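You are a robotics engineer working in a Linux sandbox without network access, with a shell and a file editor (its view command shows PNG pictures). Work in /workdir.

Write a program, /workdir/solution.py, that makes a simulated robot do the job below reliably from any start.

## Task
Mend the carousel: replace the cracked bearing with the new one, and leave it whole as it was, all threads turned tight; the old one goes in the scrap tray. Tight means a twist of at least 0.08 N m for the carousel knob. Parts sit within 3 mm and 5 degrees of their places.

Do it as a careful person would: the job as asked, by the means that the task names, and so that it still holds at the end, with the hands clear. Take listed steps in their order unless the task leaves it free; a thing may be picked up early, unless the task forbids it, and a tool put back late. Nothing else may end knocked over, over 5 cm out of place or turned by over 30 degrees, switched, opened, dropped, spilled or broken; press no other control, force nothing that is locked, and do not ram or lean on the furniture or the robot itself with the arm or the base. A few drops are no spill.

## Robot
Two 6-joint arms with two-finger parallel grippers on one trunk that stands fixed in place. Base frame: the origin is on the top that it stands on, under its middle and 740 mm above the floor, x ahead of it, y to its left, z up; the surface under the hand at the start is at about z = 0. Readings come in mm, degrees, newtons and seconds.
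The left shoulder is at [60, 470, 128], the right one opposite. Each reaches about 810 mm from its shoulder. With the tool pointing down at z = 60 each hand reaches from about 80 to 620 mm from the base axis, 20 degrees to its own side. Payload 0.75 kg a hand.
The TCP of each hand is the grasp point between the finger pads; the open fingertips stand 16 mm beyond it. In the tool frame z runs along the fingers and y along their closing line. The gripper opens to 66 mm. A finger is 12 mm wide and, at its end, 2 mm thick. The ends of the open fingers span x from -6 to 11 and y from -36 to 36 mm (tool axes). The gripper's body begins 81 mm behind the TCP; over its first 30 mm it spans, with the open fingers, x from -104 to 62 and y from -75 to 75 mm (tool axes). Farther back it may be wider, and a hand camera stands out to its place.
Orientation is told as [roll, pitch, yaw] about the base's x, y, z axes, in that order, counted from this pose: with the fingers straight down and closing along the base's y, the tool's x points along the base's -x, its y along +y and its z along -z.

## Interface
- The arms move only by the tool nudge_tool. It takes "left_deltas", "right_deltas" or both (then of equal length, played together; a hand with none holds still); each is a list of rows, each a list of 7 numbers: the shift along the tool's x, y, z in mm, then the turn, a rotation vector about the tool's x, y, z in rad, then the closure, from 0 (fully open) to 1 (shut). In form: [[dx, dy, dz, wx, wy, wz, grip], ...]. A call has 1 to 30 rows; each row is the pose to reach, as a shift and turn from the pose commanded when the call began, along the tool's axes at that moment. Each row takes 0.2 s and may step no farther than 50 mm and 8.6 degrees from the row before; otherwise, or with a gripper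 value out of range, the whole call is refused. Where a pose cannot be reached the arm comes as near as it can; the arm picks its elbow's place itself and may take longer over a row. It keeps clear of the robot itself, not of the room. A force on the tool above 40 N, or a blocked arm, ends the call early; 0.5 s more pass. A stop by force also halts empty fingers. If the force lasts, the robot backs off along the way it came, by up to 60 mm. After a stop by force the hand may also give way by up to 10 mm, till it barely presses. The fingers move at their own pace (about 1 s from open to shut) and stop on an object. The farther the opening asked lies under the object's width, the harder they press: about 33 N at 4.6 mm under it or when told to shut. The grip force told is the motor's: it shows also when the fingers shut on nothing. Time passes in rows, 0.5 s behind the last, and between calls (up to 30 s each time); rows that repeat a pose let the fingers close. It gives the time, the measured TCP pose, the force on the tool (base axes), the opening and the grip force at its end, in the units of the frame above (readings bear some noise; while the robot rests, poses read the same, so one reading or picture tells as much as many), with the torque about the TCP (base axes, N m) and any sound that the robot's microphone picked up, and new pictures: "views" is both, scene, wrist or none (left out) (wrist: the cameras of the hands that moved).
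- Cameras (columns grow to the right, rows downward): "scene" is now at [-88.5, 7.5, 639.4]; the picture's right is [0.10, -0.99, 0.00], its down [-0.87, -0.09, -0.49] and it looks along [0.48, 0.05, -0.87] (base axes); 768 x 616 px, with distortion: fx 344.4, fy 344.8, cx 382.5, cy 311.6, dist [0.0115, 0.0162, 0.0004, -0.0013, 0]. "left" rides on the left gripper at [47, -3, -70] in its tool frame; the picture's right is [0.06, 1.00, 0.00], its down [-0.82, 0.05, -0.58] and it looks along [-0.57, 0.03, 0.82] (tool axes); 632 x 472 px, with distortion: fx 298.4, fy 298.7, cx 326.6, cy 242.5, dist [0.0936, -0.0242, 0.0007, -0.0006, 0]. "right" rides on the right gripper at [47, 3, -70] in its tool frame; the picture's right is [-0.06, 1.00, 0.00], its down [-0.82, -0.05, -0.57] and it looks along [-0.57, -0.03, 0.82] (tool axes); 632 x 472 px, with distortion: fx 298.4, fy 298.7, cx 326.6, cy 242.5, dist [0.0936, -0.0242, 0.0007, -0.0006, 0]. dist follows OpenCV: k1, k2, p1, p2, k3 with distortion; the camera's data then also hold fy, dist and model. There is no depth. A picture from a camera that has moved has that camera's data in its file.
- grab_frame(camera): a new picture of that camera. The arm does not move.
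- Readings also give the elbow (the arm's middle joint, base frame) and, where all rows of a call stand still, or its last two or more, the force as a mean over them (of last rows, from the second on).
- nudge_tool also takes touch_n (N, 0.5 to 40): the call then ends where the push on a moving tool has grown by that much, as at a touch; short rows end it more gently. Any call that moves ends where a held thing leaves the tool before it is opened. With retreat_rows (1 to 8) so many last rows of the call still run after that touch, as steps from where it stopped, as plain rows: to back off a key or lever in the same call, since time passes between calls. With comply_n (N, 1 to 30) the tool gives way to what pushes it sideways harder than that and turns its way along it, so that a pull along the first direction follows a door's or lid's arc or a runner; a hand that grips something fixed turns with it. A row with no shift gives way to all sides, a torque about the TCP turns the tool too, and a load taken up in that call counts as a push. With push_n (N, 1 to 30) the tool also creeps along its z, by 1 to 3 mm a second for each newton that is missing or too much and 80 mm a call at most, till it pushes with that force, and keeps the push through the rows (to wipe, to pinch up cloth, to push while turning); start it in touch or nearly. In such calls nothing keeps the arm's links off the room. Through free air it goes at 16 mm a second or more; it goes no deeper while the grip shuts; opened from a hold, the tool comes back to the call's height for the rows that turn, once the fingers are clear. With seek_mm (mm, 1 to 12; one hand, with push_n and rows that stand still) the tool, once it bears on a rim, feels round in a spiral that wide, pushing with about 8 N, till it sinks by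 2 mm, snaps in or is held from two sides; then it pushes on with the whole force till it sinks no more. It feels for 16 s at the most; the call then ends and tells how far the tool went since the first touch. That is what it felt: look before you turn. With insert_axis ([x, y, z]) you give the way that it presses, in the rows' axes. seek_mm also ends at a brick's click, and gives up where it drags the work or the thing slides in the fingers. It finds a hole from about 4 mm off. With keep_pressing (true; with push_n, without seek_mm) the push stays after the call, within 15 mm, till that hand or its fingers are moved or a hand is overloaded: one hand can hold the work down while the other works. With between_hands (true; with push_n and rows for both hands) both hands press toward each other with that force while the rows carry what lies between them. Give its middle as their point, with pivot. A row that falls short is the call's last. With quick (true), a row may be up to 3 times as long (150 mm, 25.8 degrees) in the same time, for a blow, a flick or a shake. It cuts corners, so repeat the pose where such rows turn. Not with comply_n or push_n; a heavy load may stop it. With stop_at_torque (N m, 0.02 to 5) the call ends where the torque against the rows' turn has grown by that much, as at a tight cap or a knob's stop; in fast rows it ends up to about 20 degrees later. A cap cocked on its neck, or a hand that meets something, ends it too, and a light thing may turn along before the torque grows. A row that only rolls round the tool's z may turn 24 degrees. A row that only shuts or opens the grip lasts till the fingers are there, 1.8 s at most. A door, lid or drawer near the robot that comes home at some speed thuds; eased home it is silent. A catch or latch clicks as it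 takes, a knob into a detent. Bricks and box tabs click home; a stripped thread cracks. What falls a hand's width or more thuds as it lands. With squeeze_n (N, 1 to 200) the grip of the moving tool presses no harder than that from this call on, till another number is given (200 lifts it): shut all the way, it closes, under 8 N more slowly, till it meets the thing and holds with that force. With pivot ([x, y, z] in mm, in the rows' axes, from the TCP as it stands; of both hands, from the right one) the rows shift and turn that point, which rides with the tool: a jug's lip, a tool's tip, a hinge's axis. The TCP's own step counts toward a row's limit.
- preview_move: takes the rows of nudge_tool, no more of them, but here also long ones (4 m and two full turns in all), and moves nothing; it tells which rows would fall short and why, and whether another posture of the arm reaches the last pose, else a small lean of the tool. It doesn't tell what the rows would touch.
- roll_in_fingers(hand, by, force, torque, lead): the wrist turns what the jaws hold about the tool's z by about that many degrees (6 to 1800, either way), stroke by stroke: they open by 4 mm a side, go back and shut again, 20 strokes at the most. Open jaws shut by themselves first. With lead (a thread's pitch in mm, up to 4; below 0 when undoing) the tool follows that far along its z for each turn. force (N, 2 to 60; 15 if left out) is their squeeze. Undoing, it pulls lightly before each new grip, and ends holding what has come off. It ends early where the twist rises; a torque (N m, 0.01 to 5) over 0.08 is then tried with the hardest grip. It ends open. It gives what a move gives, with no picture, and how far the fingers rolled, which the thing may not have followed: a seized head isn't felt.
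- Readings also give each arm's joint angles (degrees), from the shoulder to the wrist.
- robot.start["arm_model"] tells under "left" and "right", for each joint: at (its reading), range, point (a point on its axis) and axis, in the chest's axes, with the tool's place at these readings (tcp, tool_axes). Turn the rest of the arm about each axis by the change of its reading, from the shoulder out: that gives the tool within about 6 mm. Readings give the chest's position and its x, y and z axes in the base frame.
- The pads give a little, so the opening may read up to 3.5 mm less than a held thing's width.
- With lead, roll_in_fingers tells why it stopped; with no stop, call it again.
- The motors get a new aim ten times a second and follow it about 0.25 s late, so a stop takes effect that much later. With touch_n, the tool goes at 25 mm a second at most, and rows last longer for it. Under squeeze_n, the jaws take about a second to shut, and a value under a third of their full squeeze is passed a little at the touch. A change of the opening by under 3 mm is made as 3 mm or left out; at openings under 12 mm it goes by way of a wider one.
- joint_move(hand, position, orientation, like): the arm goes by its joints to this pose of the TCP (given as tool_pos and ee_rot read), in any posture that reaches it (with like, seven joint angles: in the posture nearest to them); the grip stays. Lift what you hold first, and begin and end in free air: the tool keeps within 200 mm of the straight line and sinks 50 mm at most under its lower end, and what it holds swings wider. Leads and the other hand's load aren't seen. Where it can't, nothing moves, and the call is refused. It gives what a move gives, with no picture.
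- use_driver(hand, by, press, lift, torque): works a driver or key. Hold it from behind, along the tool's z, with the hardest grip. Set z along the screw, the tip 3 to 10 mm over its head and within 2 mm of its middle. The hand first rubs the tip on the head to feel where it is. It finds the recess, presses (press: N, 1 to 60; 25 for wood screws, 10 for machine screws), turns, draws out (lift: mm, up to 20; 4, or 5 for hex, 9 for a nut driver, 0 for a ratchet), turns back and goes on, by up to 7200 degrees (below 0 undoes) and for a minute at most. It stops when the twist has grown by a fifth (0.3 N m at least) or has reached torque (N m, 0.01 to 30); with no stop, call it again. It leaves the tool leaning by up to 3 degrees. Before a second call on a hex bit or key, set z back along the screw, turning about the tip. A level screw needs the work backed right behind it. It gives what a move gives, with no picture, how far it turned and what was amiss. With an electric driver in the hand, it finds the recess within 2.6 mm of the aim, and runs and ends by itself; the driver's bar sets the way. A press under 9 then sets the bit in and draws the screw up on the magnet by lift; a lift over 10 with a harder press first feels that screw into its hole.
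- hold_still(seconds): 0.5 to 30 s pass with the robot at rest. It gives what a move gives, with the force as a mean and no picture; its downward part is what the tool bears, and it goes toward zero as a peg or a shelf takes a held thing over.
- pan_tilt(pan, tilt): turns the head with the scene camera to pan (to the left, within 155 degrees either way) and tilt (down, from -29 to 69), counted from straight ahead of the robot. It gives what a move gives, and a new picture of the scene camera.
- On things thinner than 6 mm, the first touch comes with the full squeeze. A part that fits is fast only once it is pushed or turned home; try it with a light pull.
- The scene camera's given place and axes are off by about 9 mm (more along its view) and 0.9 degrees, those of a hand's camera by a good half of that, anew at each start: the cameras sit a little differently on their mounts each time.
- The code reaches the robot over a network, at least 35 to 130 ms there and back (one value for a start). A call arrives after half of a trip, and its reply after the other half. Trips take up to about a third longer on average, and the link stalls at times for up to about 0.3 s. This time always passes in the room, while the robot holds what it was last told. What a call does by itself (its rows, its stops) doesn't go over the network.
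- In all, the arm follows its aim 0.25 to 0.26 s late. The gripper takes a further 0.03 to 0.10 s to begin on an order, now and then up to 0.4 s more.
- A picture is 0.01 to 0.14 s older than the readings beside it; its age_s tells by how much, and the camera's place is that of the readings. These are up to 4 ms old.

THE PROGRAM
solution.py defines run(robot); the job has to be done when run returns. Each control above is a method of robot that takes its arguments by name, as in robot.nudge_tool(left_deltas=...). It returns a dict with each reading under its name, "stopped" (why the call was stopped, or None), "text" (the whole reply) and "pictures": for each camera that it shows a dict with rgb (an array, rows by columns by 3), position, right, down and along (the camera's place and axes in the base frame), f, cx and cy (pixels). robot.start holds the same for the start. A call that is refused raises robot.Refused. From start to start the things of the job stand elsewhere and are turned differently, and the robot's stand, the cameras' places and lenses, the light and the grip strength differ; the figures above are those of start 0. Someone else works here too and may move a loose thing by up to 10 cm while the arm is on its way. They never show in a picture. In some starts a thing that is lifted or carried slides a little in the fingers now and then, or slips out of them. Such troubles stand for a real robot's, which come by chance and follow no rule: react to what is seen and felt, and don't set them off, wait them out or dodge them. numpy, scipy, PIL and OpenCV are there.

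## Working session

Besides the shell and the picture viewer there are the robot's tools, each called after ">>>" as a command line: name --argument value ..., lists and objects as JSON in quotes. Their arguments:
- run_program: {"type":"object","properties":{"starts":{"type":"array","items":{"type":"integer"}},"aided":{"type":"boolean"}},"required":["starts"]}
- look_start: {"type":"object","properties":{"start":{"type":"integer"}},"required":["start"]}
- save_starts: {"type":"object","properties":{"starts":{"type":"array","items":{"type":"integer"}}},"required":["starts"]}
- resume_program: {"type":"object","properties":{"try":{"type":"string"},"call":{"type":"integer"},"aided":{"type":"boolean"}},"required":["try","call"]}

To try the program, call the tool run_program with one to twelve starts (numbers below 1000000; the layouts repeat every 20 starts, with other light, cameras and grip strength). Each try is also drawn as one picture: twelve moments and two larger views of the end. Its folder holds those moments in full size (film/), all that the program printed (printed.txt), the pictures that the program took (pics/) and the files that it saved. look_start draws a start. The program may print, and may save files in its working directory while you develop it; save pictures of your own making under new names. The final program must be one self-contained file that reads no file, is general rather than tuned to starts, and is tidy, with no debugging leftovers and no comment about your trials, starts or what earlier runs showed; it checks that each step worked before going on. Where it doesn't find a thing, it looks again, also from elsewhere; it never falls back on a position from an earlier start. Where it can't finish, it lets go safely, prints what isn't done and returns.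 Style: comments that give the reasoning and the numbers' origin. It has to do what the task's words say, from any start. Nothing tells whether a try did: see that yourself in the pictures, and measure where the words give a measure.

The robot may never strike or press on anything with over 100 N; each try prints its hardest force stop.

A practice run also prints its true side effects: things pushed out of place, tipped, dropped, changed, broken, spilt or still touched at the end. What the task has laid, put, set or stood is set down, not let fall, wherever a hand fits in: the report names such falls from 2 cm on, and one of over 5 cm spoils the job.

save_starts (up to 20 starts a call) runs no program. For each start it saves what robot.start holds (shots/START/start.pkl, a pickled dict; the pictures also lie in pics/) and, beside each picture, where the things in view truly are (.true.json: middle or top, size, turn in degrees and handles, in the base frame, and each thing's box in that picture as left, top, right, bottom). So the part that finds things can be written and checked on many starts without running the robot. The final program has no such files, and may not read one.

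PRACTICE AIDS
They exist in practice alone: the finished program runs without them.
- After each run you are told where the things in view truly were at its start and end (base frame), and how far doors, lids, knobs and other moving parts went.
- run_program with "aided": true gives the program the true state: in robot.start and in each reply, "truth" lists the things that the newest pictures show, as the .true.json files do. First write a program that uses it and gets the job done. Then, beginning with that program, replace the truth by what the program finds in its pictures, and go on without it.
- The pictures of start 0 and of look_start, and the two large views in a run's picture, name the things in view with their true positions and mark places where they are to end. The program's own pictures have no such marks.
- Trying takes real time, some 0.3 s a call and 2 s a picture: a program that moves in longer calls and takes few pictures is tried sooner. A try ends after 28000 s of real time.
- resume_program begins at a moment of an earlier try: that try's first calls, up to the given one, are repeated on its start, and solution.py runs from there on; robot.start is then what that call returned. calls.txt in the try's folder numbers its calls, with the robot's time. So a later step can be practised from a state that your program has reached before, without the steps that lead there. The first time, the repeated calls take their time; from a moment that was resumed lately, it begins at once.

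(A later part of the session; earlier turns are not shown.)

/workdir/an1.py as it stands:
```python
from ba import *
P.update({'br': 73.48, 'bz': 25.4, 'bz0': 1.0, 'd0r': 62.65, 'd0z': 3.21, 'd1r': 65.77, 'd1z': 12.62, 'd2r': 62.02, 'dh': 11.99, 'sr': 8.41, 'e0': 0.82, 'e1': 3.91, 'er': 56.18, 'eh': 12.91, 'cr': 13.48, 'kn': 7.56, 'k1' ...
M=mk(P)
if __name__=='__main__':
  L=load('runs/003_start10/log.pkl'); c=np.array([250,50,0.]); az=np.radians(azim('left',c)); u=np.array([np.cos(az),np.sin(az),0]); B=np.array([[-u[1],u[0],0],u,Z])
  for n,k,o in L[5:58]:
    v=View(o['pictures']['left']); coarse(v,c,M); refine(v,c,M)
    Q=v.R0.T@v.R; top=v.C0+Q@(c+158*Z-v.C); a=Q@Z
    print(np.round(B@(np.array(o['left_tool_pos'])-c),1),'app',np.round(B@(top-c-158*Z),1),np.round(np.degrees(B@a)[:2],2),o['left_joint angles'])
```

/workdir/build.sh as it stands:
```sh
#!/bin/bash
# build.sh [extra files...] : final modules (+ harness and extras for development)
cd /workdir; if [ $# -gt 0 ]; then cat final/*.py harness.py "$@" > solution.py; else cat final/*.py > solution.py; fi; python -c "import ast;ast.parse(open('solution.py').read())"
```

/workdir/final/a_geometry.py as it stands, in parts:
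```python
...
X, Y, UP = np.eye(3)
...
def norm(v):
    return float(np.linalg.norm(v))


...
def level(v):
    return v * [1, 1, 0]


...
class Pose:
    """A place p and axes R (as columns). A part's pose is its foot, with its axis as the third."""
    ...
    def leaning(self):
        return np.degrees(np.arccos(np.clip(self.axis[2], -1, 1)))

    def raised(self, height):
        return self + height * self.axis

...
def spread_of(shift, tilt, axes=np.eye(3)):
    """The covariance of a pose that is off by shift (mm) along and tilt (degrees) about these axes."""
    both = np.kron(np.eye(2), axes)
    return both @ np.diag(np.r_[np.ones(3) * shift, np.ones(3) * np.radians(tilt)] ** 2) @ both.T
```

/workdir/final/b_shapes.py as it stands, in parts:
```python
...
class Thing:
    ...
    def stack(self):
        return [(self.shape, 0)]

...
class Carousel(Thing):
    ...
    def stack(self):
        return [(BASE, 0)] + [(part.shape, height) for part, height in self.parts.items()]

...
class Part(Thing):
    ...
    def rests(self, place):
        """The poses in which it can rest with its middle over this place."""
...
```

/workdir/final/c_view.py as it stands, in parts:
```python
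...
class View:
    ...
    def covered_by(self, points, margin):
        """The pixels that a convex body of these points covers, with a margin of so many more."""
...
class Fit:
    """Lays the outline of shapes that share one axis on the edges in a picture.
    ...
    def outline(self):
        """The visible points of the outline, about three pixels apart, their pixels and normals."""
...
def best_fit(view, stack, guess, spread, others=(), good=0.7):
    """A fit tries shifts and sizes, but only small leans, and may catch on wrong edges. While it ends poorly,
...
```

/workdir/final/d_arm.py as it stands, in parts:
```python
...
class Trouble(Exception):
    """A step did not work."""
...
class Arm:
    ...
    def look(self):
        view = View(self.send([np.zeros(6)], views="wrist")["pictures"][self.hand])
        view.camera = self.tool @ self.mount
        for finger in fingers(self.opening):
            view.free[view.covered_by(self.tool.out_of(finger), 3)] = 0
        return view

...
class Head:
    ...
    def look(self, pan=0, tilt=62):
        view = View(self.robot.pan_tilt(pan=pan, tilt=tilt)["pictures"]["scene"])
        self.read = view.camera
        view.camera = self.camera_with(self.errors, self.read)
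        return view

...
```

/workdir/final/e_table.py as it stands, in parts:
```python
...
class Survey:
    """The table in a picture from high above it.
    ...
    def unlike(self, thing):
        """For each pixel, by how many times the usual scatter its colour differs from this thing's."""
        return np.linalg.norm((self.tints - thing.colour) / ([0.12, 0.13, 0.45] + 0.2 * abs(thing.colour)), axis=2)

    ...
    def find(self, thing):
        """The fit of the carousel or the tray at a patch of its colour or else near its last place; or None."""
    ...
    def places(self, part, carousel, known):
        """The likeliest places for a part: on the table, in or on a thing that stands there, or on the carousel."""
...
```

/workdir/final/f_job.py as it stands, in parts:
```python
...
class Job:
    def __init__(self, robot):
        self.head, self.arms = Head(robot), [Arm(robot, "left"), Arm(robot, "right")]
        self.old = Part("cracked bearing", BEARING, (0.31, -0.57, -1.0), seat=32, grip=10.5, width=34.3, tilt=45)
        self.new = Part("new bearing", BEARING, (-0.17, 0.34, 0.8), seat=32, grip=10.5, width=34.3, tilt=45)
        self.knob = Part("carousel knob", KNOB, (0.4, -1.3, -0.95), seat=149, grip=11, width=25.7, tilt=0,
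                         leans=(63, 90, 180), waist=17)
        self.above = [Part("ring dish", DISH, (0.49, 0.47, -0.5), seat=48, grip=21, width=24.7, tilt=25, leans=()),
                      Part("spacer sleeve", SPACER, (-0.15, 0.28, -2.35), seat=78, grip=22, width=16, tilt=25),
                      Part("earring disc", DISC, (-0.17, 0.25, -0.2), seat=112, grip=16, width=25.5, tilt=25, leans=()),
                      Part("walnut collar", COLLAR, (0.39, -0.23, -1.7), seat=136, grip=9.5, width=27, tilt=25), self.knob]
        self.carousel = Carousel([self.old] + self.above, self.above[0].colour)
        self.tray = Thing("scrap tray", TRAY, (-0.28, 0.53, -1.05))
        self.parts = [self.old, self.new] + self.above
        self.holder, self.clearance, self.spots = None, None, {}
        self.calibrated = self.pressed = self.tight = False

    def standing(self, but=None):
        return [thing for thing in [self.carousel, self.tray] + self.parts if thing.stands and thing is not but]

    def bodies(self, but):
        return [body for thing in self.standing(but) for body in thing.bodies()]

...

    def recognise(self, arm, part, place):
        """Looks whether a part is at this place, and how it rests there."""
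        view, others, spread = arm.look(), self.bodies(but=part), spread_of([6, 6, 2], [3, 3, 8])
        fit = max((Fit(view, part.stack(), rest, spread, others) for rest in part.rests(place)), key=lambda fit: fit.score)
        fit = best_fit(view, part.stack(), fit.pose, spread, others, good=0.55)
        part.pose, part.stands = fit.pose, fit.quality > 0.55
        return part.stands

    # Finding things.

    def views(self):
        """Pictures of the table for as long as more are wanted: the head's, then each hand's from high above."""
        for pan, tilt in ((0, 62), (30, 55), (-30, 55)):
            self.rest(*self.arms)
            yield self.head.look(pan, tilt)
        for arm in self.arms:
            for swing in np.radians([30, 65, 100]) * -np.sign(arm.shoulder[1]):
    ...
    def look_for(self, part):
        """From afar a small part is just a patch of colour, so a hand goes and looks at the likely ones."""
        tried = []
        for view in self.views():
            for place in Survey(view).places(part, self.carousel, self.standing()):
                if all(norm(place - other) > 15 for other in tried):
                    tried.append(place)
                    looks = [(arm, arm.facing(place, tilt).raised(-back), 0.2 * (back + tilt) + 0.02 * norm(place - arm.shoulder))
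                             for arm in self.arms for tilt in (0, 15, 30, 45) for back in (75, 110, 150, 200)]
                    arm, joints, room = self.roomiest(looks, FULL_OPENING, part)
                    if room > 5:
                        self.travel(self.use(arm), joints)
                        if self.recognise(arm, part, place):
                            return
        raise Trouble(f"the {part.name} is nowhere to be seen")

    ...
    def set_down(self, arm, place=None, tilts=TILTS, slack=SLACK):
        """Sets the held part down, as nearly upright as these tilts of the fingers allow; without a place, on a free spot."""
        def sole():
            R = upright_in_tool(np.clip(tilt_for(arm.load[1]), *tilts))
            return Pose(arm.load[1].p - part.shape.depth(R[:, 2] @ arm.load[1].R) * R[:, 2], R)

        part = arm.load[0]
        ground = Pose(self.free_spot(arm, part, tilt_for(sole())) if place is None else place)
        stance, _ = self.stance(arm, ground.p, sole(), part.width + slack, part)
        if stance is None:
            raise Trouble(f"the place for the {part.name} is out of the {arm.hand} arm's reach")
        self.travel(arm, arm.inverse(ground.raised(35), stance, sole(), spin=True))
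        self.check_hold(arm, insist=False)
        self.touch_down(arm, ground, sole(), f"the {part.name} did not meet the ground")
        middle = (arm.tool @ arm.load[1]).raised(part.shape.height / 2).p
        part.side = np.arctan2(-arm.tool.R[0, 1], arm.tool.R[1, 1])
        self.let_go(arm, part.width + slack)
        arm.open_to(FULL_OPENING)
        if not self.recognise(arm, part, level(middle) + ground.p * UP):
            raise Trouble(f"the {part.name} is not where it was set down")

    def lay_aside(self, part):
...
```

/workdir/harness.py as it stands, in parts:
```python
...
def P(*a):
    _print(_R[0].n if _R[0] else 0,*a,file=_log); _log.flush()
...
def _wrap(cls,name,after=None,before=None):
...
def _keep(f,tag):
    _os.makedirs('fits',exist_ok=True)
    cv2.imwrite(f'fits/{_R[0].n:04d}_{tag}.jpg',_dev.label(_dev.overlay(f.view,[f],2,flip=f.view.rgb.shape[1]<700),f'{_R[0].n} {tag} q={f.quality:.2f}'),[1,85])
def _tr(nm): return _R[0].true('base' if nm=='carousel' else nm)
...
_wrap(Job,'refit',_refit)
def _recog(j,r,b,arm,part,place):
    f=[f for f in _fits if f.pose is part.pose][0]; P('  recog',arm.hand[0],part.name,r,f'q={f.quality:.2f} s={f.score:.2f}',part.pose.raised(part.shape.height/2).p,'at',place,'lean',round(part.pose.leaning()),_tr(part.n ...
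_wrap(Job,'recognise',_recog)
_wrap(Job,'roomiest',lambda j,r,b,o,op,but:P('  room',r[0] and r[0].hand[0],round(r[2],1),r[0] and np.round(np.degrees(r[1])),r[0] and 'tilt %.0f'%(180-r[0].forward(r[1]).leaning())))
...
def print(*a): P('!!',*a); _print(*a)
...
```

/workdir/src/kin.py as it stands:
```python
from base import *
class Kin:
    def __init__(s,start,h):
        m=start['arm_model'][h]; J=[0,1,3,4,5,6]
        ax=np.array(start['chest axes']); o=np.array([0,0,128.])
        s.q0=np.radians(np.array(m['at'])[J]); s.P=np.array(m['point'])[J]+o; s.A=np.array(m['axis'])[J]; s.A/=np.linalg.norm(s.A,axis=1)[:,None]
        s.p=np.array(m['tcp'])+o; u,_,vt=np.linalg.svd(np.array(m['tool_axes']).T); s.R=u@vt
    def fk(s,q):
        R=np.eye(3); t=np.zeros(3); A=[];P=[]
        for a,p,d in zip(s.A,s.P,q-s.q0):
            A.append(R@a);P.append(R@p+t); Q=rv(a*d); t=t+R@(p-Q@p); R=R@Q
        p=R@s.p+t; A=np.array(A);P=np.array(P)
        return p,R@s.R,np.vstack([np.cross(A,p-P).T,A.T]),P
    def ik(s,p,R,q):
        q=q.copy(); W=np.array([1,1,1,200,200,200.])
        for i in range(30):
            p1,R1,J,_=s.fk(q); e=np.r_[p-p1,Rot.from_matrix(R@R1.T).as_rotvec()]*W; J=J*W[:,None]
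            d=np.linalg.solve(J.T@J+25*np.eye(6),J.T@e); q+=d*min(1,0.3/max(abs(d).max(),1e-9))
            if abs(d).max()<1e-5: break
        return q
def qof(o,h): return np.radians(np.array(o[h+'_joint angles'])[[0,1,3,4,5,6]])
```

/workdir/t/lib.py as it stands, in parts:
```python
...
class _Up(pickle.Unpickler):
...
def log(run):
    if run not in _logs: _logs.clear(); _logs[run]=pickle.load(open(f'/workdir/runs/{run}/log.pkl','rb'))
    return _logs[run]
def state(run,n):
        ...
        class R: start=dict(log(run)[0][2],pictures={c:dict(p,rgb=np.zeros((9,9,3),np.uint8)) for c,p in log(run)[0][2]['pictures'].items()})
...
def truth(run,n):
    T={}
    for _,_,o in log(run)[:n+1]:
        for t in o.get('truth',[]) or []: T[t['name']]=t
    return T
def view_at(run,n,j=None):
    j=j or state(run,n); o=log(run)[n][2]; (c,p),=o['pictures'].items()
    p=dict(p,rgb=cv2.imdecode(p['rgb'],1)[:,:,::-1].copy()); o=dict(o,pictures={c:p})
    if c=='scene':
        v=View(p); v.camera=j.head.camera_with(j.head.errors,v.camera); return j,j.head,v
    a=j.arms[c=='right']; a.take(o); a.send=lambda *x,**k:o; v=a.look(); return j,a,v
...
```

```bash
cd /workdir; python - <<'E'
import re
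p='final/f_job.py'; s=open(p).read()
old=s[s.index('    def recognise(self'):s.index('    # Finding things.')]
new='''    def recognise(self, arm, part, place):
        """The fit of a part at this place, in whichever way it rests there."""
        view, others, spread = arm.look(), self.bodies(but=part), spread_of([6, 6, 2], [3, 3, 8])
        fit = max((Fit(view, part.stack(), rest, spread, others) for rest in part.rests(place)), key=lambda fit: fit.score)
        return best_fit(view, part.stack(), fit.pose, spread, others, good=0.55)

'''
s=s.replace(old,new)
s=s.replace('''                        if self.recognise(arm, part, place):
                            return
''','''                        fit = self.recognise(arm, part, place)
                        # Of all the ways to lie, one fits any tangle of edges fairly well: the colour has to agree too.
                        if fit.quality > (0.55 if fit.pose.leaning() < 12 else 0.7) and unlike_in_fit(fit, part) < 3:
                            part.pose, part.stands = fit.pose, True
                            return
''')
s=s.replace('''        if not self.recognise(arm, part, level(middle) + ground.p * UP):
            raise Trouble(f"the {part.name} is not where it was set down")
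''','''        fit = self.recognise(arm, part, level(middle) + ground.p * UP)
        if fit.quality < 0.55:
            raise Trouble(f"the {part.name} is not where it was set down")
        part.pose, part.stands = fit.pose, True
''')
s=s.replace('KNOB, (0.4, -1.3, -0.95)','KNOB, (0.41, -1.4, -1.0)').replace('COLLAR, (0.39, -0.23, -1.7)','COLLAR, (0.4, -0.22, -1.75)').replace('SPACER, (-0.15, 0.28, -2.35)','SPACER, (-0.13, 0.25, -2.4)').replace('BEARING, (0.31, -0.57, -1.0)','BEARING, (0.32, -0.58, -1.1)')
open(p,'w').write(s)
p='final/e_table.py'; s=open(p).read()
s+='''

def unlike_in_fit(fit, part):
    """By how many times the usual scatter the colour within a fitted outline differs from this part's."""
    within = fit.view.covered_by(fit.outline()[0], 1) & (fit.view.free > 0)
    return np.median(Survey(fit.view).unlike(part)[within])
'''
open(p,'w').write(s)
p='harness.py'; s=open(p).read()
old=s[s.index('def _recog('):s.index("_wrap(Job,'recognise'")]
new='''def _recog(j,f,b,arm,part,place):
    P('  recog',arm.hand[0],part.name,f'q={f.quality:.2f} s={f.score:.2f} col={unlike_in_fit(f,part) if f.quality else 9:.1f}',f.pose.raised(part.shape.height/2).p,'at',place,'lean',round(f.pose.leaning()),_tr(part.name)); _keep(f,'recog')
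'''
s=s.replace(old,new); open(p,'w').write(s)
E
cat t/fall.py; cat dev.py | head -50; cat t/sum.py; ls runs | tail -40
```

```text
from lib import *
import re
ims=[]
for run in sys.argv[1:]:
    lines=open(f'runs/{run}/dev.txt').read().split('\n')
    for i,l in enumerate(lines):
        if '!! DROP' in l:
            n=int(l.split()[0]); j,h,v=view_at(run,n-1); part=[p for p in j.parts if p.name in l][0]; T=truth(run,n); c=np.array(T[part.name]['centre'])
            off=j.carousel.pose.p[:2]-T['marble carousel base']['centre'][:2]; c[:2]+=off
            if int(re.search(r'axis (\d+)',l).group(1))<3: continue
            s=''
            for k in (n-1,n):
                pl=Survey(view_at(run,k,j)[2]).places(part,j.carousel,j.standing()); s+=str([int(norm(level(p-c)))*(1 if p[2]<5 else -1) for p in pl])
            vs=[]
            for m in lines[i+1:i+3]:
                if '   view ' in m: vs.append(int(m.split()[0]))
            if len(vs)==2:
                _,a,v=view_at(run,vs[1],j); a.look=lambda:v; t=time.time()
                place=level(c)+[5,-4,0]+(115.6 if c[2]>100 else 0)*UP
                r=j.recognise(a,part,place); t=time.time()-t
                f=Fit(v,part.stack(),part.pose,spread_of(.3,.5),j.bodies(part))
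                s+=f' col {col(v,f,part)[0]:.1f} {col(v,f,part)[1]} {r} q={f.quality:.2f} s={f.score:.2f} lean {part.pose.leaning():.0f}'
                if part.shape.radius<30: ims.append(label(overlay(v,[f],2,crop=(200,200),flip=True),f'{run[-2:]} {f.quality:.2f}'))
            print(run[-2:],part.name,T[part.name]['tilt'],s)
grid(ims,6)
import glob,pickle,json,sys,time,numpy as np,cv2
np.set_printoptions(precision=2,suppress=True,linewidth=220)
def src(upto='z'):
    return ''.join(open(f).read() for f in sorted(glob.glob('/workdir/final/*.py')) if f.split('/')[-1][0]<=upto)
def load(f):
    L=pickle.load(open(f,'rb'))
    for n,k,o in L:
        for p in o.get('pictures',{}).values():
            if p['rgb'].ndim<3: p['rgb']=cv2.imdecode(p['rgb'],1)[:,:,::-1].copy()
    return L
def overlay(v,fits,sc=2,mask=True,crop=None,flip=False):
    im=v.rgb[:,:,::-1].copy()
    if mask: im[(v.free==0),0]=np.minimum(im[(v.free==0),0].astype(int)+30,255)
    im=cv2.resize(im,None,fx=sc,fy=sc,interpolation=cv2.INTER_CUBIC); U=[]
    for f in fits:
        P,uv,n=f.outline()
        if len(P)==0: continue
        off,c=v.edges(uv,n,2); U.append(uv)
        for q,o,cc in zip(uv,off,c):
            cv2.circle(im,(int(round(((q[0]+.5)*sc-.5)*16)),int(round(((q[1]+.5)*sc-.5)*16))),10,(0,255,0) if abs(o)<0.8 and cc>2.5 else (0,0,255),-1,cv2.LINE_AA,4)
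    if crop and U:
        U=np.vstack(U); c=(U.min(0)+U.max(0))/2*sc; x=int(np.clip(c[0]-crop[0]/2,0,max(im.shape[1]-crop[0],0))); y=int(np.clip(c[1]-crop[1]/2,0,max(im.shape[0]-crop[1],0))); im=im[y:y+crop[1],x:x+crop[0]]
    return np.ascontiguousarray(im[::-1,::-1] if flip else im)
def label(im,s): cv2.putText(im,s,(3,14),0,0.5,(0,255,255),1); return im
def grid(ims,cols,path='/workdir/v/a.png'):
    H=max(i.shape[0] for i in ims);W=max(i.shape[1] for i in ims)
    ims=[cv2.copyMakeBorder(np.ascontiguousarray(i),0,H-i.shape[0],0,W-i.shape[1],0) for i in ims]
    while len(ims)%cols: ims.append(ims[0]*0)
    cv2.imwrite(path,np.vstack([np.hstack(ims[i:i+cols]) for i in range(0,len(ims),cols)]))
def shot(i):
    s=pickle.load(open(f'/workdir/shots/{i}/start.pkl','rb')); T={}
    for f in glob.glob(f'/workdir/shots/{i}/pics/*.true.json'):
        for t in json.load(open(f))['things']: T[t['name']]=t
    return s,T
def ba(fits,P,mk,free,its,minq=0.45,prior=1.0):
    """fits: [(Fit,key)]; mk(P,key)->stack. Adjusts shape parameters."""
    from scipy.spatial import cKDTree
    for it in range(its):
        H=np.eye(len(free))*prior; b=np.zeros(len(free))
        for f,key in fits:
            f.stack=mk(P,key); f.refine(2); f.refine(2)
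            if f.quality<minq: continue
            X,uv,n=f.outline(); off,c=f.view.edges(uv,n,2); w=np.clip((c-1)/5,0,1)/(1+(off/0.7)**2)**2
            J=np.einsum('ni,nij->nj',n,f.slopes(X)); Jp=np.zeros((len(uv),len(free))); st=f.stack
            for j,k in enumerate(free):
                f.stack=mk(dict(P,**{k:P[k]+0.02}),key)
                if all(np.array_equal(getattr(a[0],'profile',getattr(a[0],'edges',0)),getattr(b_[0],'profile',getattr(b_[0],'edges',0))) for a,b_ in zip(st,f.stack)): continue
                _,u2,_=f.outline(); d,i=cKDTree(u2).query(uv); Jp[:,j]=np.where(d<0.2,((u2[i]-uv)*n).sum(1)/0.02,0)
            f.stack=st
            A=J.T@(J*w[:,None])+f.prior; B=J.T@(Jp*w[:,None]); H+=Jp.T@(Jp*w[:,None])-B.T@np.linalg.solve(A,B); b+=Jp.T@(w*off)
import sys,glob,re,numpy as np
for d in sorted(glob.glob(f'runs/{sys.argv[1]}*')):
    L=open(d+'/dev.txt').read().split('\n'); g=lambda pat:[float(m.group(1)) for l in L for m in [re.search(pat,l)] if m]
    cal=g(r' cal .*q=([\d.]+)'); si=g(r' sight .*q=([\d.]+)'); h=g(r' height .*q=([\d.]+)'); ho=[max(map(float,m.group(1).split())) for l in L for m in [re.search(r' hold .* q \[([\d. ]+)\]',l)] if m]
    tw=g(r' roll .*twist ([-\d.]+)')
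    print(d[5:],'calls',L[-2].split()[0],'min q cal',min(cal,default=0),'sight',sorted(si)[:2],'height',sorted(h)[:2],'hold',sorted(ho)[:2],'loose',g(r'loose at (\d+)'),'sways',sum(' sway ' in l for l in L),'twist',tw[-3:])
    for l in L:
        if ('!!' in l and 'is mended' not in l) or ('[stop]' in l and 'torque grew' not in l) or '[snd]' in l or 'Error' in l or 'sway False' in l: print('     ',l[:170])
016_start20
016_start23
016_start25
017_start23
018_start23
019_start23
020_start23
021_start23
022_start10
022_start31
022_start32
022_start33
023_start10
024_start31
024_start32
024_start33
024_start34
024_start35
024_start36
024_start37
024_start38
025_start10
026_start39
026_start40
026_start41
026_start42
026_start43
026_start44
026_start45
026_start46
027_start21
027_start22
027_start23
027_start24
027_start25
027_start26
027_start27
027_start28
027_start29
027_start30
```

```bash
cd /workdir; cat > t/nb.py <<'E'
from lib import *
import re
for run in sys.argv[1:]:
    lines=open(f'runs/{run}/dev.txt').read().split('\n')
    n=int(next(l for l in lines if ' spot ' in l).split()[0])
    L=log(run); k=max(i for i in range(n+1) if 'scene' in L[i][2].get('pictures',{}))
    j,h,v=view_at(run,k,state(run,n+1)); T=truth(run,k); off=np.r_[j.carousel.pose.p[:2]-T['marble carousel base']['centre'][:2],0]
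    S=Survey(v); t=time.time(); f=S.find(j.tray); t=time.time()-t
    j.tray.pose=Pose(level(f.pose.p),f.pose.R); j.new.stands=False
    pl=S.places(j.new,j.carousel,j.standing())
    print(run,'tray',round(f.quality,2),level(f.pose.p-off-T['scrap tray']['centre'])[:2],round((np.degrees(np.arctan2(f.pose.R[1,0],f.pose.R[0,0]))-T['scrap tray']['yaw']+90)%180-90),f'{t:.0f}s','new',[int(norm(level(p-off-T['new bearing']['centre']))) for p in pl])
E
./py t/nb.py 026_start39 026_start40 026_start41 026_start42 026_start43 026_start44 026_start45 026_start46 027_start21 027_start23 027_start24 027_start25 027_start26 027_start27 027_start28 027_start29 027_start30 024_start31 024_start34 024_start36 024_start37 024_start38 2>&1 | tail -30
```

```text
026_start39 tray 0.65 [-1.05  1.59] -1 0s new [4, 151, 163]
026_start40 tray 0.79 [-0.14 -0.99] -1 0s new [1, 279, 319]
026_start41 tray 0.95 [-3.5   3.24] 0 0s new [2, 162, 157]
026_start42 tray 0.92 [-6.67  2.73] 0 0s new [3, 148, 113]
026_start43 tray 0.91 [0.69 0.4 ] 0 0s new [3, 187, 173]
026_start44 tray 0.91 [ 4.36 -0.35] 1 0s new [4, 625, 276]
026_start45 tray 0.96 [4.03 0.73] 0 0s new [4, 180, 146]
026_start46 tray 0.92 [-0.51  1.82] -1 0s new [9, 287, 288]
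027_start21 tray 0.95 [-1.35  0.11] 0 0s new [1, 152, 421]
027_start23 tray 0.89 [4.21 2.19] 0 0s new [2, 240, 166]
027_start24 tray 0.81 [ 0.15 -2.67] 0 0s new [6, 276, 457]
027_start25 tray 0.96 [ 8.41 -8.09] 0 0s new [14, 179, 135]
027_start26 tray 0.88 [-2.84  5.39] -1 0s new [2, 255, 289]
027_start27 tray 0.97 [-1.41 -0.61] 0 0s new [0, 316, 322]
027_start28 tray 0.88 [  3.96 -10.14] 2 0s new [17, 530, 396]
027_start29 tray 0.79 [-4.51  3.13] 0 0s new [4, 163, 184]
027_start30 tray 0.96 [ 2.07 -2.12] 0 0s new [4, 231, 254]
024_start31 tray 0.9 [-0.84  2.52] 0 0s new [5, 193, 160]
024_start34 tray 0.95 [-1.17  3.79] 0 0s new [1, 395, 339]
024_start36 tray 0.94 [-1.77  3.41] 0 0s new [3, 188, 179]
024_start37 tray 0.85 [ 2.2  -0.98] -1 0s new [1, 275, 317]
024_start38 tray 0.85 [ 1.24 -0.14] 0 0s new [1, 319, 320]
```

```bash
cd /workdir; ./build.sh exp/none.py
```

```text
(no output)
```

>>> run_program --starts '[46,39,22,28]' --aided true

```text
start 46: the program ran to its end; ended at 1190 s after 739 calls; force stops 0; side effects: none; picture: runs/028_start46/film.png
truly, at the start (base frame, mm): new bearing middle [287.0, -287.0, 8.0], turned 45.0 degrees; ring dish middle [250.0, 0.0, 63.0], turned -90.0 degrees; earring disc middle [250.0, 0.0, 124.0], turned -90.0 degrees; walnut collar middle [250.0, 0.0, 142.0], turned -90.0 degrees; carousel knob middle [250.0, 0.0, 162.0], turned -90.0 degrees; scrap top [260.0, -161.0, 4.0], turned 9.0 degrees; marble carousel base middle [250.0, 0.0, 79.0], turned -90.0 degrees; scrap tray middle [260.0, -161.0, 15.0], turned 9.0 degrees; leaflet middle [564.0, 54.0, 133.0], turned -89.0 degrees
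truly, at the end (base frame, mm): ring dish middle [246.0, 3.0, 63.0], turned -88.0 degrees; earring disc middle [246.0, 3.0, 124.0], turned -92.0 degrees; walnut collar middle [246.0, 4.0, 142.0], turned -95.0 degrees; carousel knob middle [246.0, 4.0, 162.0], turned 141.0 degrees; cracked bearing middle [257.0, -156.0, 12.0], turned -65.0 degrees; scrap top [261.0, -159.0, 4.0], turned 9.0 degrees; ball of yarn middle [590.0, -560.0, 39.0], turned -78.0 degrees; thread spool middle [590.0, 540.0, 22.0], turned -90.0 degrees; scrap tray middle [261.0, -159.0, 15.0], turned 9.0 degrees; thread spool middle [590.0, 600.0, 22.0], turned -90.0 degrees
The carousel is mended, and the cracked bearing is in the scrap tray.

start 39: the program ran to its end; ended at 1290 s after 788 calls; force stops 0; side effects: none; picture: runs/028_start39/film.png
truly, at the start (base frame, mm): new bearing middle [375.0, -28.0, 8.0], turned 131.0 degrees; ring dish middle [300.0, 100.0, 63.0], turned -90.0 degrees; earring disc middle [300.0, 100.0, 124.0], turned -90.0 degrees; walnut collar middle [300.0, 100.0, 142.0], turned -90.0 degrees; carousel knob middle [300.0, 100.0, 162.0], turned -90.0 degrees; scrap top [376.0, -130.0, 4.0], turned 167.0 degrees; marble carousel base middle [300.0, 100.0, 79.0], turned -90.0 degrees; scrap tray middle [376.0, -130.0, 15.0], turned 167.0 degrees; leaflet middle [574.0, 85.0, 133.0], turned -86.0 degrees
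truly, at the end (base frame, mm): ring dish middle [302.0, 103.0, 63.0], turned -87.0 degrees; earring disc middle [302.0, 103.0, 124.0], turned -87.0 degrees; walnut collar middle [302.0, 103.0, 142.0], turned -89.0 degrees; carousel knob middle [302.0, 103.0, 162.0], turned 141.0 degrees; cracked bearing middle [373.0, -124.0, 12.0], turned -89.0 degrees; scrap top [378.0, -128.0, 4.0], turned 167.0 degrees; ball of yarn middle [640.0, -460.0, 39.0], turned -78.0 degrees
Trouble: the new bearing is not where it was.
The carousel is mended, and the cracked bearing is in the scrap tray.

start 22: the program ran to its end; ended at 1165 s after 731 calls; force stops 0; side effects: none; picture: runs/028_start22/film.png
truly, at the start (base frame, mm): new bearing middle [338.0, 22.0, 8.0], turned -17.0 degrees; ring dish middle [250.0, 150.0, 63.0], turned -90.0 degrees; earring disc middle [250.0, 150.0, 124.0], turned -90.0 degrees; walnut collar middle [250.0, 150.0, 142.0], turned -90.0 degrees; carousel knob middle [250.0, 150.0, 162.0], turned -90.0 degrees; scrap top [196.0, -132.0, 4.0], turned 135.0 degrees; leaflet middle [526.0, 248.0, 133.0], turned -92.0 degrees; marble carousel base middle [250.0, 150.0, 79.0], turned -90.0 degrees; ball of yarn middle [590.0, -410.0, 39.0], turned -78.0 degrees
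truly, at the end (base frame, mm): ring dish middle [250.0, 152.0, 63.0], turned -84.0 degrees; earring disc middle [250.0, 152.0, 124.0], turned -87.0 degrees; walnut collar middle [250.0, 153.0, 142.0], turned -88.0 degrees; carousel knob middle [250.0, 153.0, 162.0], turned 153.0 degrees; cracked bearing middle [199.0, -123.0, 12.0], turned -97.0 degrees; scrap top [198.0, -128.0, 4.0], turned 135.0 degrees; leaflet middle [526.0, 248.0, 133.0], turned -92.0 degrees; ball of yarn middle [590.0, -410.0, 39.0], turned -78.0 degrees; marble carousel base middle [250.0, 153.0, 79.0], turned -87.0 degrees
The carousel is mended, and the cracked bearing is in the scrap tray.

start 28: the program ran to its end; ended at 1280 s after 776 calls; force stops 0; side effects: none; picture: runs/028_start28/film.png
truly, at the start (base frame, mm): new bearing middle [88.0, -200.0, 8.0], turned -148.0 degrees; ring dish middle [250.0, 50.0, 63.0], turned -90.0 degrees; earring disc middle [250.0, 50.0, 124.0], turned -90.0 degrees; walnut collar middle [250.0, 50.0, 142.0], turned -90.0 degrees; carousel knob middle [250.0, 50.0, 162.0], turned -90.0 degrees; scrap top [314.0, -151.0, 4.0], turned 98.0 degrees; marble carousel base middle [250.0, 50.0, 79.0], turned -90.0 degrees; scrap tray middle [314.0, -151.0, 15.0], turned 98.0 degrees; leaflet middle [518.0, 57.0, 133.0], turned -80.0 degrees
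truly, at the end (base frame, mm): ring dish middle [249.0, 54.0, 63.0], turned -84.0 degrees; earring disc middle [249.0, 54.0, 124.0], turned -84.0 degrees; walnut collar middle [249.0, 55.0, 142.0], turned -85.0 degrees; carousel knob middle [249.0, 54.0, 162.0], turned 93.0 degrees; cracked bearing middle [320.0, -150.0, 12.0], turned -151.0 degrees; scrap top [315.0, -150.0, 4.0], turned 98.0 degrees; ball of yarn middle [590.0, -510.0, 39.0], turned -78.0 degrees; thread spool middle [590.0, 590.0, 22.0], turned -90.0 degrees; scrap tray middle [315.0, -150.0, 15.0], turned 98.0 degrees; thread spool middle [590.0, 650.0, 22.0], turned -90.0 degrees
The carousel is mended, and the cracked bearing is in the scrap tray.
```

```bash
cd /workdir; cp -r final final_bak4; python t/sum.py 028; grep -h -E " room| recog| height" runs/028_start39/dev.txt | cut -c1-190
```

```text
028_start22 calls 731 min q cal 0.77 sight [0.62, 0.64] height [0.69, 0.73] hold [0.68, 0.69] loose [20.0] sways 1 twist [0.19, 0.28, 0.25]
028_start28 calls 776 min q cal 0.78 sight [0.65, 0.65] height [0.69, 0.72] hold [0.67, 0.7] loose [18.0] sways 6 twist [0.2, 0.19, 0.18]
028_start39 calls 788 min q cal 0.77 sight [0.28, 0.61] height [0.24, 0.67] hold [0.68, 0.71] loose [22.0] sways 2 twist [0.2, 0.27, 0.31]
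      371 !! Trouble: the new bearing is not where it was.
028_start46 calls 739 min q cal 0.77 sight [0.64, 0.65] height [0.63, 0.7] hold [0.61, 0.63] loose [16.0] sways 0 twist [0.26, 0.3, 0.3]
35   room r 12.0 [54. 44. 51. -0. 85. -0.] tilt 0
38   recog r new bearing q=0.92 s=0.88 col=0.7 [382.73 -22.02   7.07] at [385. -25.   0.] lean 1 [([375.0, -28.0, 8.0], 131.0, 0, 38)]
41   room l 12.0 [56. 16. 79.  0. 84. -0.] tilt 0
54   height carousel knob True 149.4 q=0.89 [([300.0, 100.0, 162.0], -90.0, 0, 54)]
64   height carousel knob True 150.0 q=0.89 [([300.0, 100.0, 163.0], -151.0, 0, 64)]
74   height carousel knob True 150.5 q=0.95 [([300.0, 100.0, 164.0], 148.0, 0, 74)]
83   height carousel knob True 151.6 q=0.89 [([301.0, 101.0, 165.0], 87.0, 0, 83)]
92   height carousel knob True 152.7 q=0.90 [([301.0, 103.0, 165.0], 27.0, 0, 92)]
103   height carousel knob True 153.4 q=0.85 [([301.0, 103.0, 166.0], -35.0, 0, 103)]
113   height carousel knob True 154.1 q=0.83 [([301.0, 103.0, 167.0], -95.0, 0, 113)]
124   height carousel knob True 154.8 q=0.90 [([301.0, 103.0, 168.0], -157.0, 0, 124)]
134   room l 12.0 [ 43.  -7. 142.   0.  46.   0.] tilt 0
150   recog l carousel knob q=0.93 s=0.71 col=1.4 [228.37 309.86  12.28] at [229.13 309.29   0.  ] lean 2 [([227.0, 305.0, 13.0], 5.0, 0, 150)]
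150   room l 12.0 [ 56.   1. 106.  -0.  48.  -0.] tilt 25
164   room l 12.0 [ 16. -16. 157.  -0.  13.   0.] tilt 26
179   recog l walnut collar q=0.82 s=0.80 col=1.2 [302.88 396.61   5.75] at [303.1  397.87   0.  ] lean 1 [([304.0, 391.0, 6.0], -49.0, 0, 179)]
179   room l 12.0 [ 56.   2. 108.  -0.  45.  -0.] tilt 25
193   room l 12.0 [ 33.   2. 136.  -0.  18.   0.] tilt 25
208   recog l earring disc q=0.86 s=0.75 col=1.3 [362.05 278.77  12.11] at [362.59 278.71   0.  ] lean 1 [([361.0, 271.0, 12.0], -64.0, 0, 208)]
208   room l 12.0 [ 56.   4. 111.  -0.  39.  -0.] tilt 25
221   room l 12.0 [ 10.  -3. 138.  -0.  21.   0.] tilt 24
236   recog l spacer sleeve q=0.95 s=0.90 col=0.9 [393.04 409.67  17.34] at [393.19 409.49   0.  ] lean 2 [([395.0, 402.0, 17.0], -39.0, 0, 236)]
236   room l 12.0 [ 56.   7. 114.  -0.  34.  -0.] tilt 25
251   room l 12.0 [ 74. -12. 150.  -0.  18.   0.] tilt 25
267   recog l ring dish q=0.83 s=0.75 col=0.6 [141.49 195.05  14.25] at [141.4 195.8   0. ] lean 0 [([137.0, 192.0, 15.0], -105.0, 0, 267)]
280   room r 12.0 [67. 35. 84. -0. 16. -0.] tilt 45
311   room r 12.0 [ 43.  19. 108.  19.  31. -38.] tilt 25
325   recog r cracked bearing q=0.83 s=0.73 col=1.6 [ 380.81 -117.59   10.62] at [ 382.38 -121.02    4.  ] lean 2 [([373.0, -124.0, 12.0], -89.0, 0, 325)]
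325   room r 1.3 [ 69.  40.  81. -53.  58. 104.] tilt 45
325   room r 12.0 [54. 48. 54. -0. 78. -0.] tilt 0
341   room r 12.0 [72. 31. 86. -0. 65. -0.] tilt 2
356   recog r new bearing q=0.95 s=0.93 col=0.5 [200.42 -29.03   6.74] at [200.36 -29.47   0.  ] lean 1 [([193.0, -34.0, 8.0], 150.0, 0, 356)]
356   room r 12.0 [ 72.  16. 128.  -0.  -8.  -0.] tilt 45
382   height new bearing False 28.8 q=0.24 [([193.0, -34.0, 8.0], 150.0, 0, 382)]
387   room r 12.0 [73. 26. 84. -0. 71. -0.] tilt 0
390   recog r new bearing q=0.94 s=0.93 col=0.5 [200.51 -29.09   7.  ] at [200. -25.   0.] lean 1 [([193.0, -34.0, 8.0], 150.0, 0, 390)]
393   room r 12.0 [ 72.  16. 128.  -0.  -8.   0.] tilt 45
450   height new bearing True 32.0 q=0.71 [([302.0, 104.0, 40.0], 144.0, 0, 450)]
450   room l 12.0 [ 74. -11. 149.  -1.  17.   1.] tilt 25
506   height ring dish True 48.0 q=0.86 [([302.0, 103.0, 63.0], -87.0, 0, 506)]
506   room l 12.0 [ 10.  -3. 139.   0.  19.  -0.] tilt 25
555   height spacer sleeve True 77.2 q=0.81 [([302.0, 104.0, 95.0], -84.0, 0, 555)]
555   room l 12.0 [ 32.   1. 135.  -1.  18.   1.] tilt 25
608   height earring disc True 111.8 q=0.79 [([302.0, 103.0, 124.0], -87.0, 0, 608)]
608   room l 12.0 [ 17. -15. 156.  -1.  14.   1.] tilt 25
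656   height walnut collar True 135.8 q=0.67 [([302.0, 104.0, 142.0], -89.0, 0, 656)]
656   room l 12.0 [ 44.  -7. 142.   0.  45.   0.] tilt 0
696   room l 12.0 [55. 16. 79.  0. 85. -0.] tilt 0
708   height carousel knob True 154.4 q=0.83 [([302.0, 103.0, 167.0], -158.0, 0, 708)]
717   height carousel knob True 153.7 q=0.91 [([302.0, 103.0, 166.0], -97.0, 0, 717)]
729   height carousel knob True 153.2 q=0.84 [([302.0, 103.0, 166.0], -36.0, 0, 729)]
736   height carousel knob True 152.5 q=0.82 [([302.0, 103.0, 165.0], 23.0, 0, 736)]
743   height carousel knob True 151.6 q=0.81 [([302.0, 103.0, 164.0], 83.0, 0, 743)]
752   height carousel knob True 150.4 q=0.91 [([302.0, 103.0, 163.0], 144.0, 0, 752)]
764   height carousel knob True 149.4 q=0.82 [([302.0, 103.0, 162.0], -155.0, 0, 764)]
783   height carousel knob True 148.4 q=0.76 [([302.0, 103.0, 162.0], 141.0, 0, 783)]
```

View /workdir/runs/028_start39/film.png

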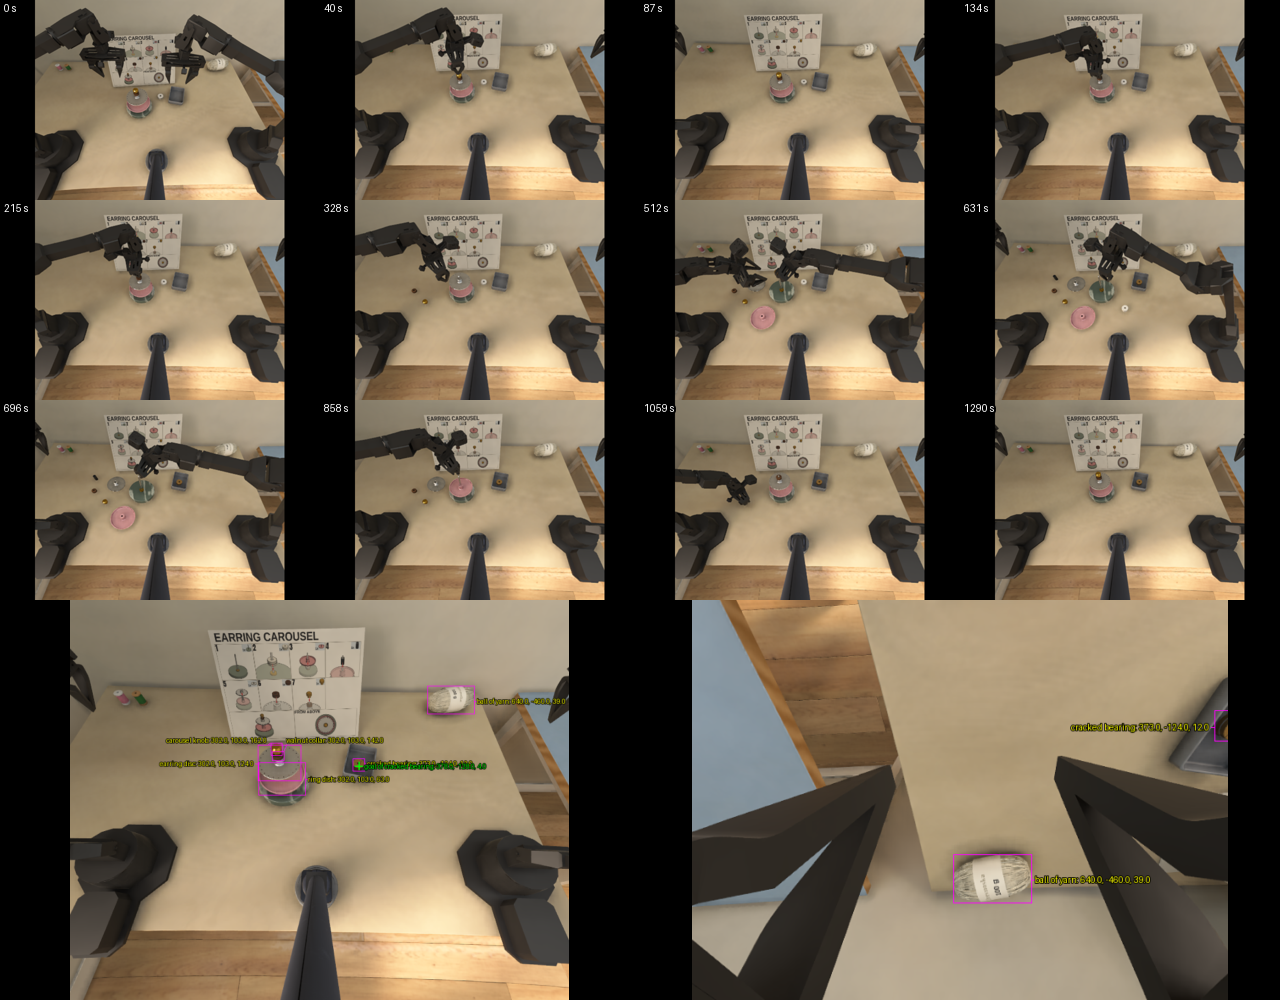

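```bash
cd /workdir; awk '$1>=356 && $1<=420' runs/028_start39/dev.txt | grep -v "      go" | cut -c1-220; ls runs/028_start39/fits | sed -n '/^036/p;/^037/p;/^040/p'
```

```text
356   recog r new bearing q=0.95 s=0.93 col=0.5 [200.42 -29.03   6.74] at [200.36 -29.47   0.  ] lean 1 [([193.0, -34.0, 8.0], 150.0, 0, 356)]
356   room r 12.0 [ 72.  16. 128.  -0.  -8.  -0.] tilt 45
359   sight r carousel q=0.82 [308.41 109.74   0.71] d [0.71 1.47 1.17] lean [-0.03 -0.15] [([302.0, 103.0, 79.0], -87.0, 0, 359)]
362   sight r carousel q=0.83 [308.43 108.67  -0.37] d [ 0.02 -1.06 -1.08] lean [-0.16 -0.15] [([302.0, 103.0, 79.0], -87.0, 0, 362)]
362 == pick_up new bearing t=597
366   sight r new bearing q=0.92 [200.52 -26.77  -1.21] d [-0.03  2.25  0.05] lean [-0.04 -0.06] [([193.0, -34.0, 8.0], 150.0, 0, 366)]
369   sight r new bearing q=0.75 [204.17 -30.45  -0.56] d [ 3.65 -3.68  0.66] lean [-0.28 -0.04] [([193.0, -34.0, 8.0], 150.0, 0, 369)]
371   sight r new bearing q=0.28 [200.96 -29.74   0.19] d [-3.21  0.72  0.74] lean [0.01 0.02] [([193.0, -34.0, 8.0], 150.0, 0, 371)]
371 !! Trouble: the new bearing is not where it was.
371 == clear_hands t=611
380 == back_on_spindle new bearing t=626
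382   sight r carousel q=0.70 [308.36 109.54   1.3 ] d [-0.07  0.87  1.67] lean [-0.04 -0.32] [([302.0, 103.0, 79.0], -87.0, 0, 382)]
382   height new bearing False 28.8 q=0.24 [([193.0, -34.0, 8.0], 150.0, 0, 382)]
383   sight r carousel q=0.83 [308.48 109.46   1.28] d [ 0.11 -0.08 -0.03] lean [-0.01 -0.2 ] [([302.0, 103.0, 79.0], -87.0, 0, 383)]
386 == look_for new bearing t=641
387   places new bearing [[200.0, -25.0, 0.0], [515.0, -105.0, 0.0], [360.0, 275.0, 4.0]] [([193.0, -34.0, 8.0], 150.0, 0, 387)]
387   room r 12.0 [73. 26. 84. -0. 71. -0.] tilt 0
390   recog r new bearing q=0.94 s=0.93 col=0.5 [200.51 -29.09   7.  ] at [200. -25.   0.] lean 1 [([193.0, -34.0, 8.0], 150.0, 0, 390)]
393 == put_on new bearing t=660
393   room r 12.0 [ 72.  16. 128.  -0.  -8.   0.] tilt 45
395   sight r carousel q=0.83 [308.41 110.01   0.99] d [-0.07  0.55 -0.28] lean [ 0.02 -0.25] [([302.0, 103.0, 79.0], -87.0, 0, 395)]
398   sight r carousel q=0.78 [308.51 108.51   0.07] d [ 0.11 -1.5  -0.93] lean [-0.17 -0.2 ] [([302.0, 103.0, 79.0], -87.0, 0, 398)]
398 == pick_up new bearing t=671
402   sight r new bearing q=0.87 [200.19 -26.86  -1.24] d [-0.48  2.21 -0.25] lean [-0.   -0.03] [([193.0, -34.0, 8.0], 150.0, 0, 402)]
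405   sight r new bearing q=0.73 [203.59 -30.44  -0.36] d [ 3.4  -3.58  0.89] lean [-0.23  0.03] [([193.0, -34.0, 8.0], 150.0, 0, 405)]
407   sight r new bearing q=0.76 [198.79 -27.83  -0.15] d [-4.81  2.6   0.21] lean [-0.06 -0.03] [([193.0, -34.0, 8.0], 150.0, 0, 407)]
408   settle 1 [ 0.37 -0.39  0.39] [-0.29 -0.12 -0.  ] q [ 74.  16. 128.  -8.  -6.   3.]
411   hold new bearing w 34.0 q [0.87 0.85] in [ 0.35  0.   -0.78] d [ 0.11 -0.35 -0.58] -0.1 at [198.5  -28.38  20.84] [([190.0, -31.0, 29.0], 150.0, 0, 411)]
415   hold new bearing w 34.0 q [0.79 0.81] in [ 0.47 -0.35 -1.36] d [-0.05 -0.02  0.02] 0.1 at [308.21 107.79 172.75] [([301.0, 102.0, 181.0], 144.0, 0, 415)]
418   settle 3 [-0.29 -0.29  0.87] [-0.02 -0.2  -0.  ] q [68. 27. 73. -5. 37.  0.]
0362_carousel.jpg
0366_bearing.jpg
0369_bearing.jpg
0371_bearing.jpg
0402_bearing.jpg
0405_bearing.jpg
0407_bearing.jpg
```

```bash
cd /workdir; python - <<'E'
import cv2,numpy as np
ims=[cv2.resize(cv2.imread(f'runs/028_start39/fits/{n}_bearing.jpg'),None,fx=.6,fy=.6,interpolation=cv2.INTER_AREA) for n in ('0369','0371','0405','0407')]
cv2.imwrite('v/a.png',np.vstack([np.hstack(ims[:2]),np.hstack(ims[2:])]))
E
grep -h -E "sight . (new|carousel knob|ring|spacer|earring|walnut)" runs/028_start{46,22,28}/dev.txt | grep "new" | cut -c1-150;  grep -h -B1 -A0 "hold new" runs/028_start{46,22,28}/dev.txt | cut -c1-170
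```

```text
349   sight r new bearing q=0.94 [ 294.61 -286.71    0.02] d [-0.89 -0.03 -0.77] lean [-0.04 -0.04] [([287.0, -287.0, 8.0], 45.0, 0, 349)]
352   sight r new bearing q=0.83 [ 293.96 -288.12    1.12] d [-0.65 -1.41  1.1 ] lean [-0.44  0.13] [([287.0, -287.0, 8.0], 45.0, 0, 352)]
354   sight r new bearing q=0.84 [ 294.69 -287.11    0.91] d [ 0.73  1.   -0.21] lean [-0.38 -0.46] [([287.0, -287.0, 8.0], 45.0, 0, 354)]
341   sight r new bearing q=0.85 [339.51  23.63  -0.51] d [ 2.62  1.91 -0.67] lean [-0.04  0.02] [([338.0, 22.0, 8.0], -17.0, 0, 341)]
344   sight r new bearing q=0.75 [339.13  25.44  -1.35] d [-0.38  1.81 -0.84] lean [-0.43  0.33] [([338.0, 22.0, 8.0], -17.0, 0, 344)]
346   sight r new bearing q=0.79 [338.66  25.84  -1.19] d [-0.47  0.4   0.16] lean [0.11 0.35] [([338.0, 22.0, 8.0], -17.0, 0, 346)]
364   sight r new bearing q=0.84 [  86.66 -199.83   -1.09] d [-0.59 -0.41 -0.62] lean [-0.04  0.01] [([88.0, -200.0, 8.0], -148.0, 0, 364)]
367   sight r new bearing q=0.71 [  88.79 -200.2    -0.5 ] d [ 2.13 -0.37  0.59] lean [ 0.07 -0.17] [([88.0, -200.0, 8.0], -148.0, 0, 367)]
369   sight r new bearing q=0.73 [  87.78 -198.34   -0.8 ] d [-1.01  1.87 -0.3 ] lean [-0.07  0.48] [([88.0, -200.0, 8.0], -148.0, 0, 369)]
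361       go [ 290.84 -291.77   39.53] lag [-0.48  0.19  0.82] F [-0.1 -0.5 -3.4]
362   hold new bearing w 34.6 q [0.87 0.88] in [-2.2   0.   -0.16] d [-0.38 -0.05  0.17] 0.9 at [ 295.6  -287.7    21.98] [([288.0, -288.0, 29.0], 45.0, 0, 362)]
366   hold new bearing w 34.4 q [0.76 0.75] in [-2.57 -0.05  0.01] d [-0.36 -0.03  0.4 ] -0.7 at [257.51   0.59 173.87] [([250.0, 1.0, 182.0], 78.0, 1, 366)]
--
352       go [337.97  22.75  37.92] lag [ 1.39 -0.38 -3.25] F [-0.5  0.1 -2.5]
353   hold new bearing w 33.8 q [0.72 0.71] in [-0.02  0.   -1.72] d [-0.35 -0.24 -0.34] -0.2 at [341.15  24.89  16.45] [([338.0, 22.0, 25.0], -15.0, 0, 353)]
357   hold new bearing w 33.8 q [0.87 0.85] in [-0.36 -0.24 -2.06] d [ 0.33  0.12 -0.53] -0.0 at [248.97 152.75 174.66] [([249.0, 151.0, 183.0], -2.0, 1, 357)]
--
375       go [  87.96 -201.44   40.44] lag [-2.54 -0.69  1.15] F [-0.8  0.9 -1. ]
376   hold new bearing w 34.6 q [0.78 0.8 ] in [ 1.49  0.   -0.2 ] d [-0.2  -0.01 -0.39] -0.1 at [  86.06 -198.62   21.27] [([86.0, -199.0, 30.0], -147.0, 1, 376)]
380   hold new bearing w 34.6 q [0.82 0.82] in [ 1.3  -0.01 -0.59] d [ 0.04  0.07 -0.01] -0.1 at [247.85  53.67 171.16] [([248.0, 54.0, 179.0], -162.0, 1, 380)]
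```

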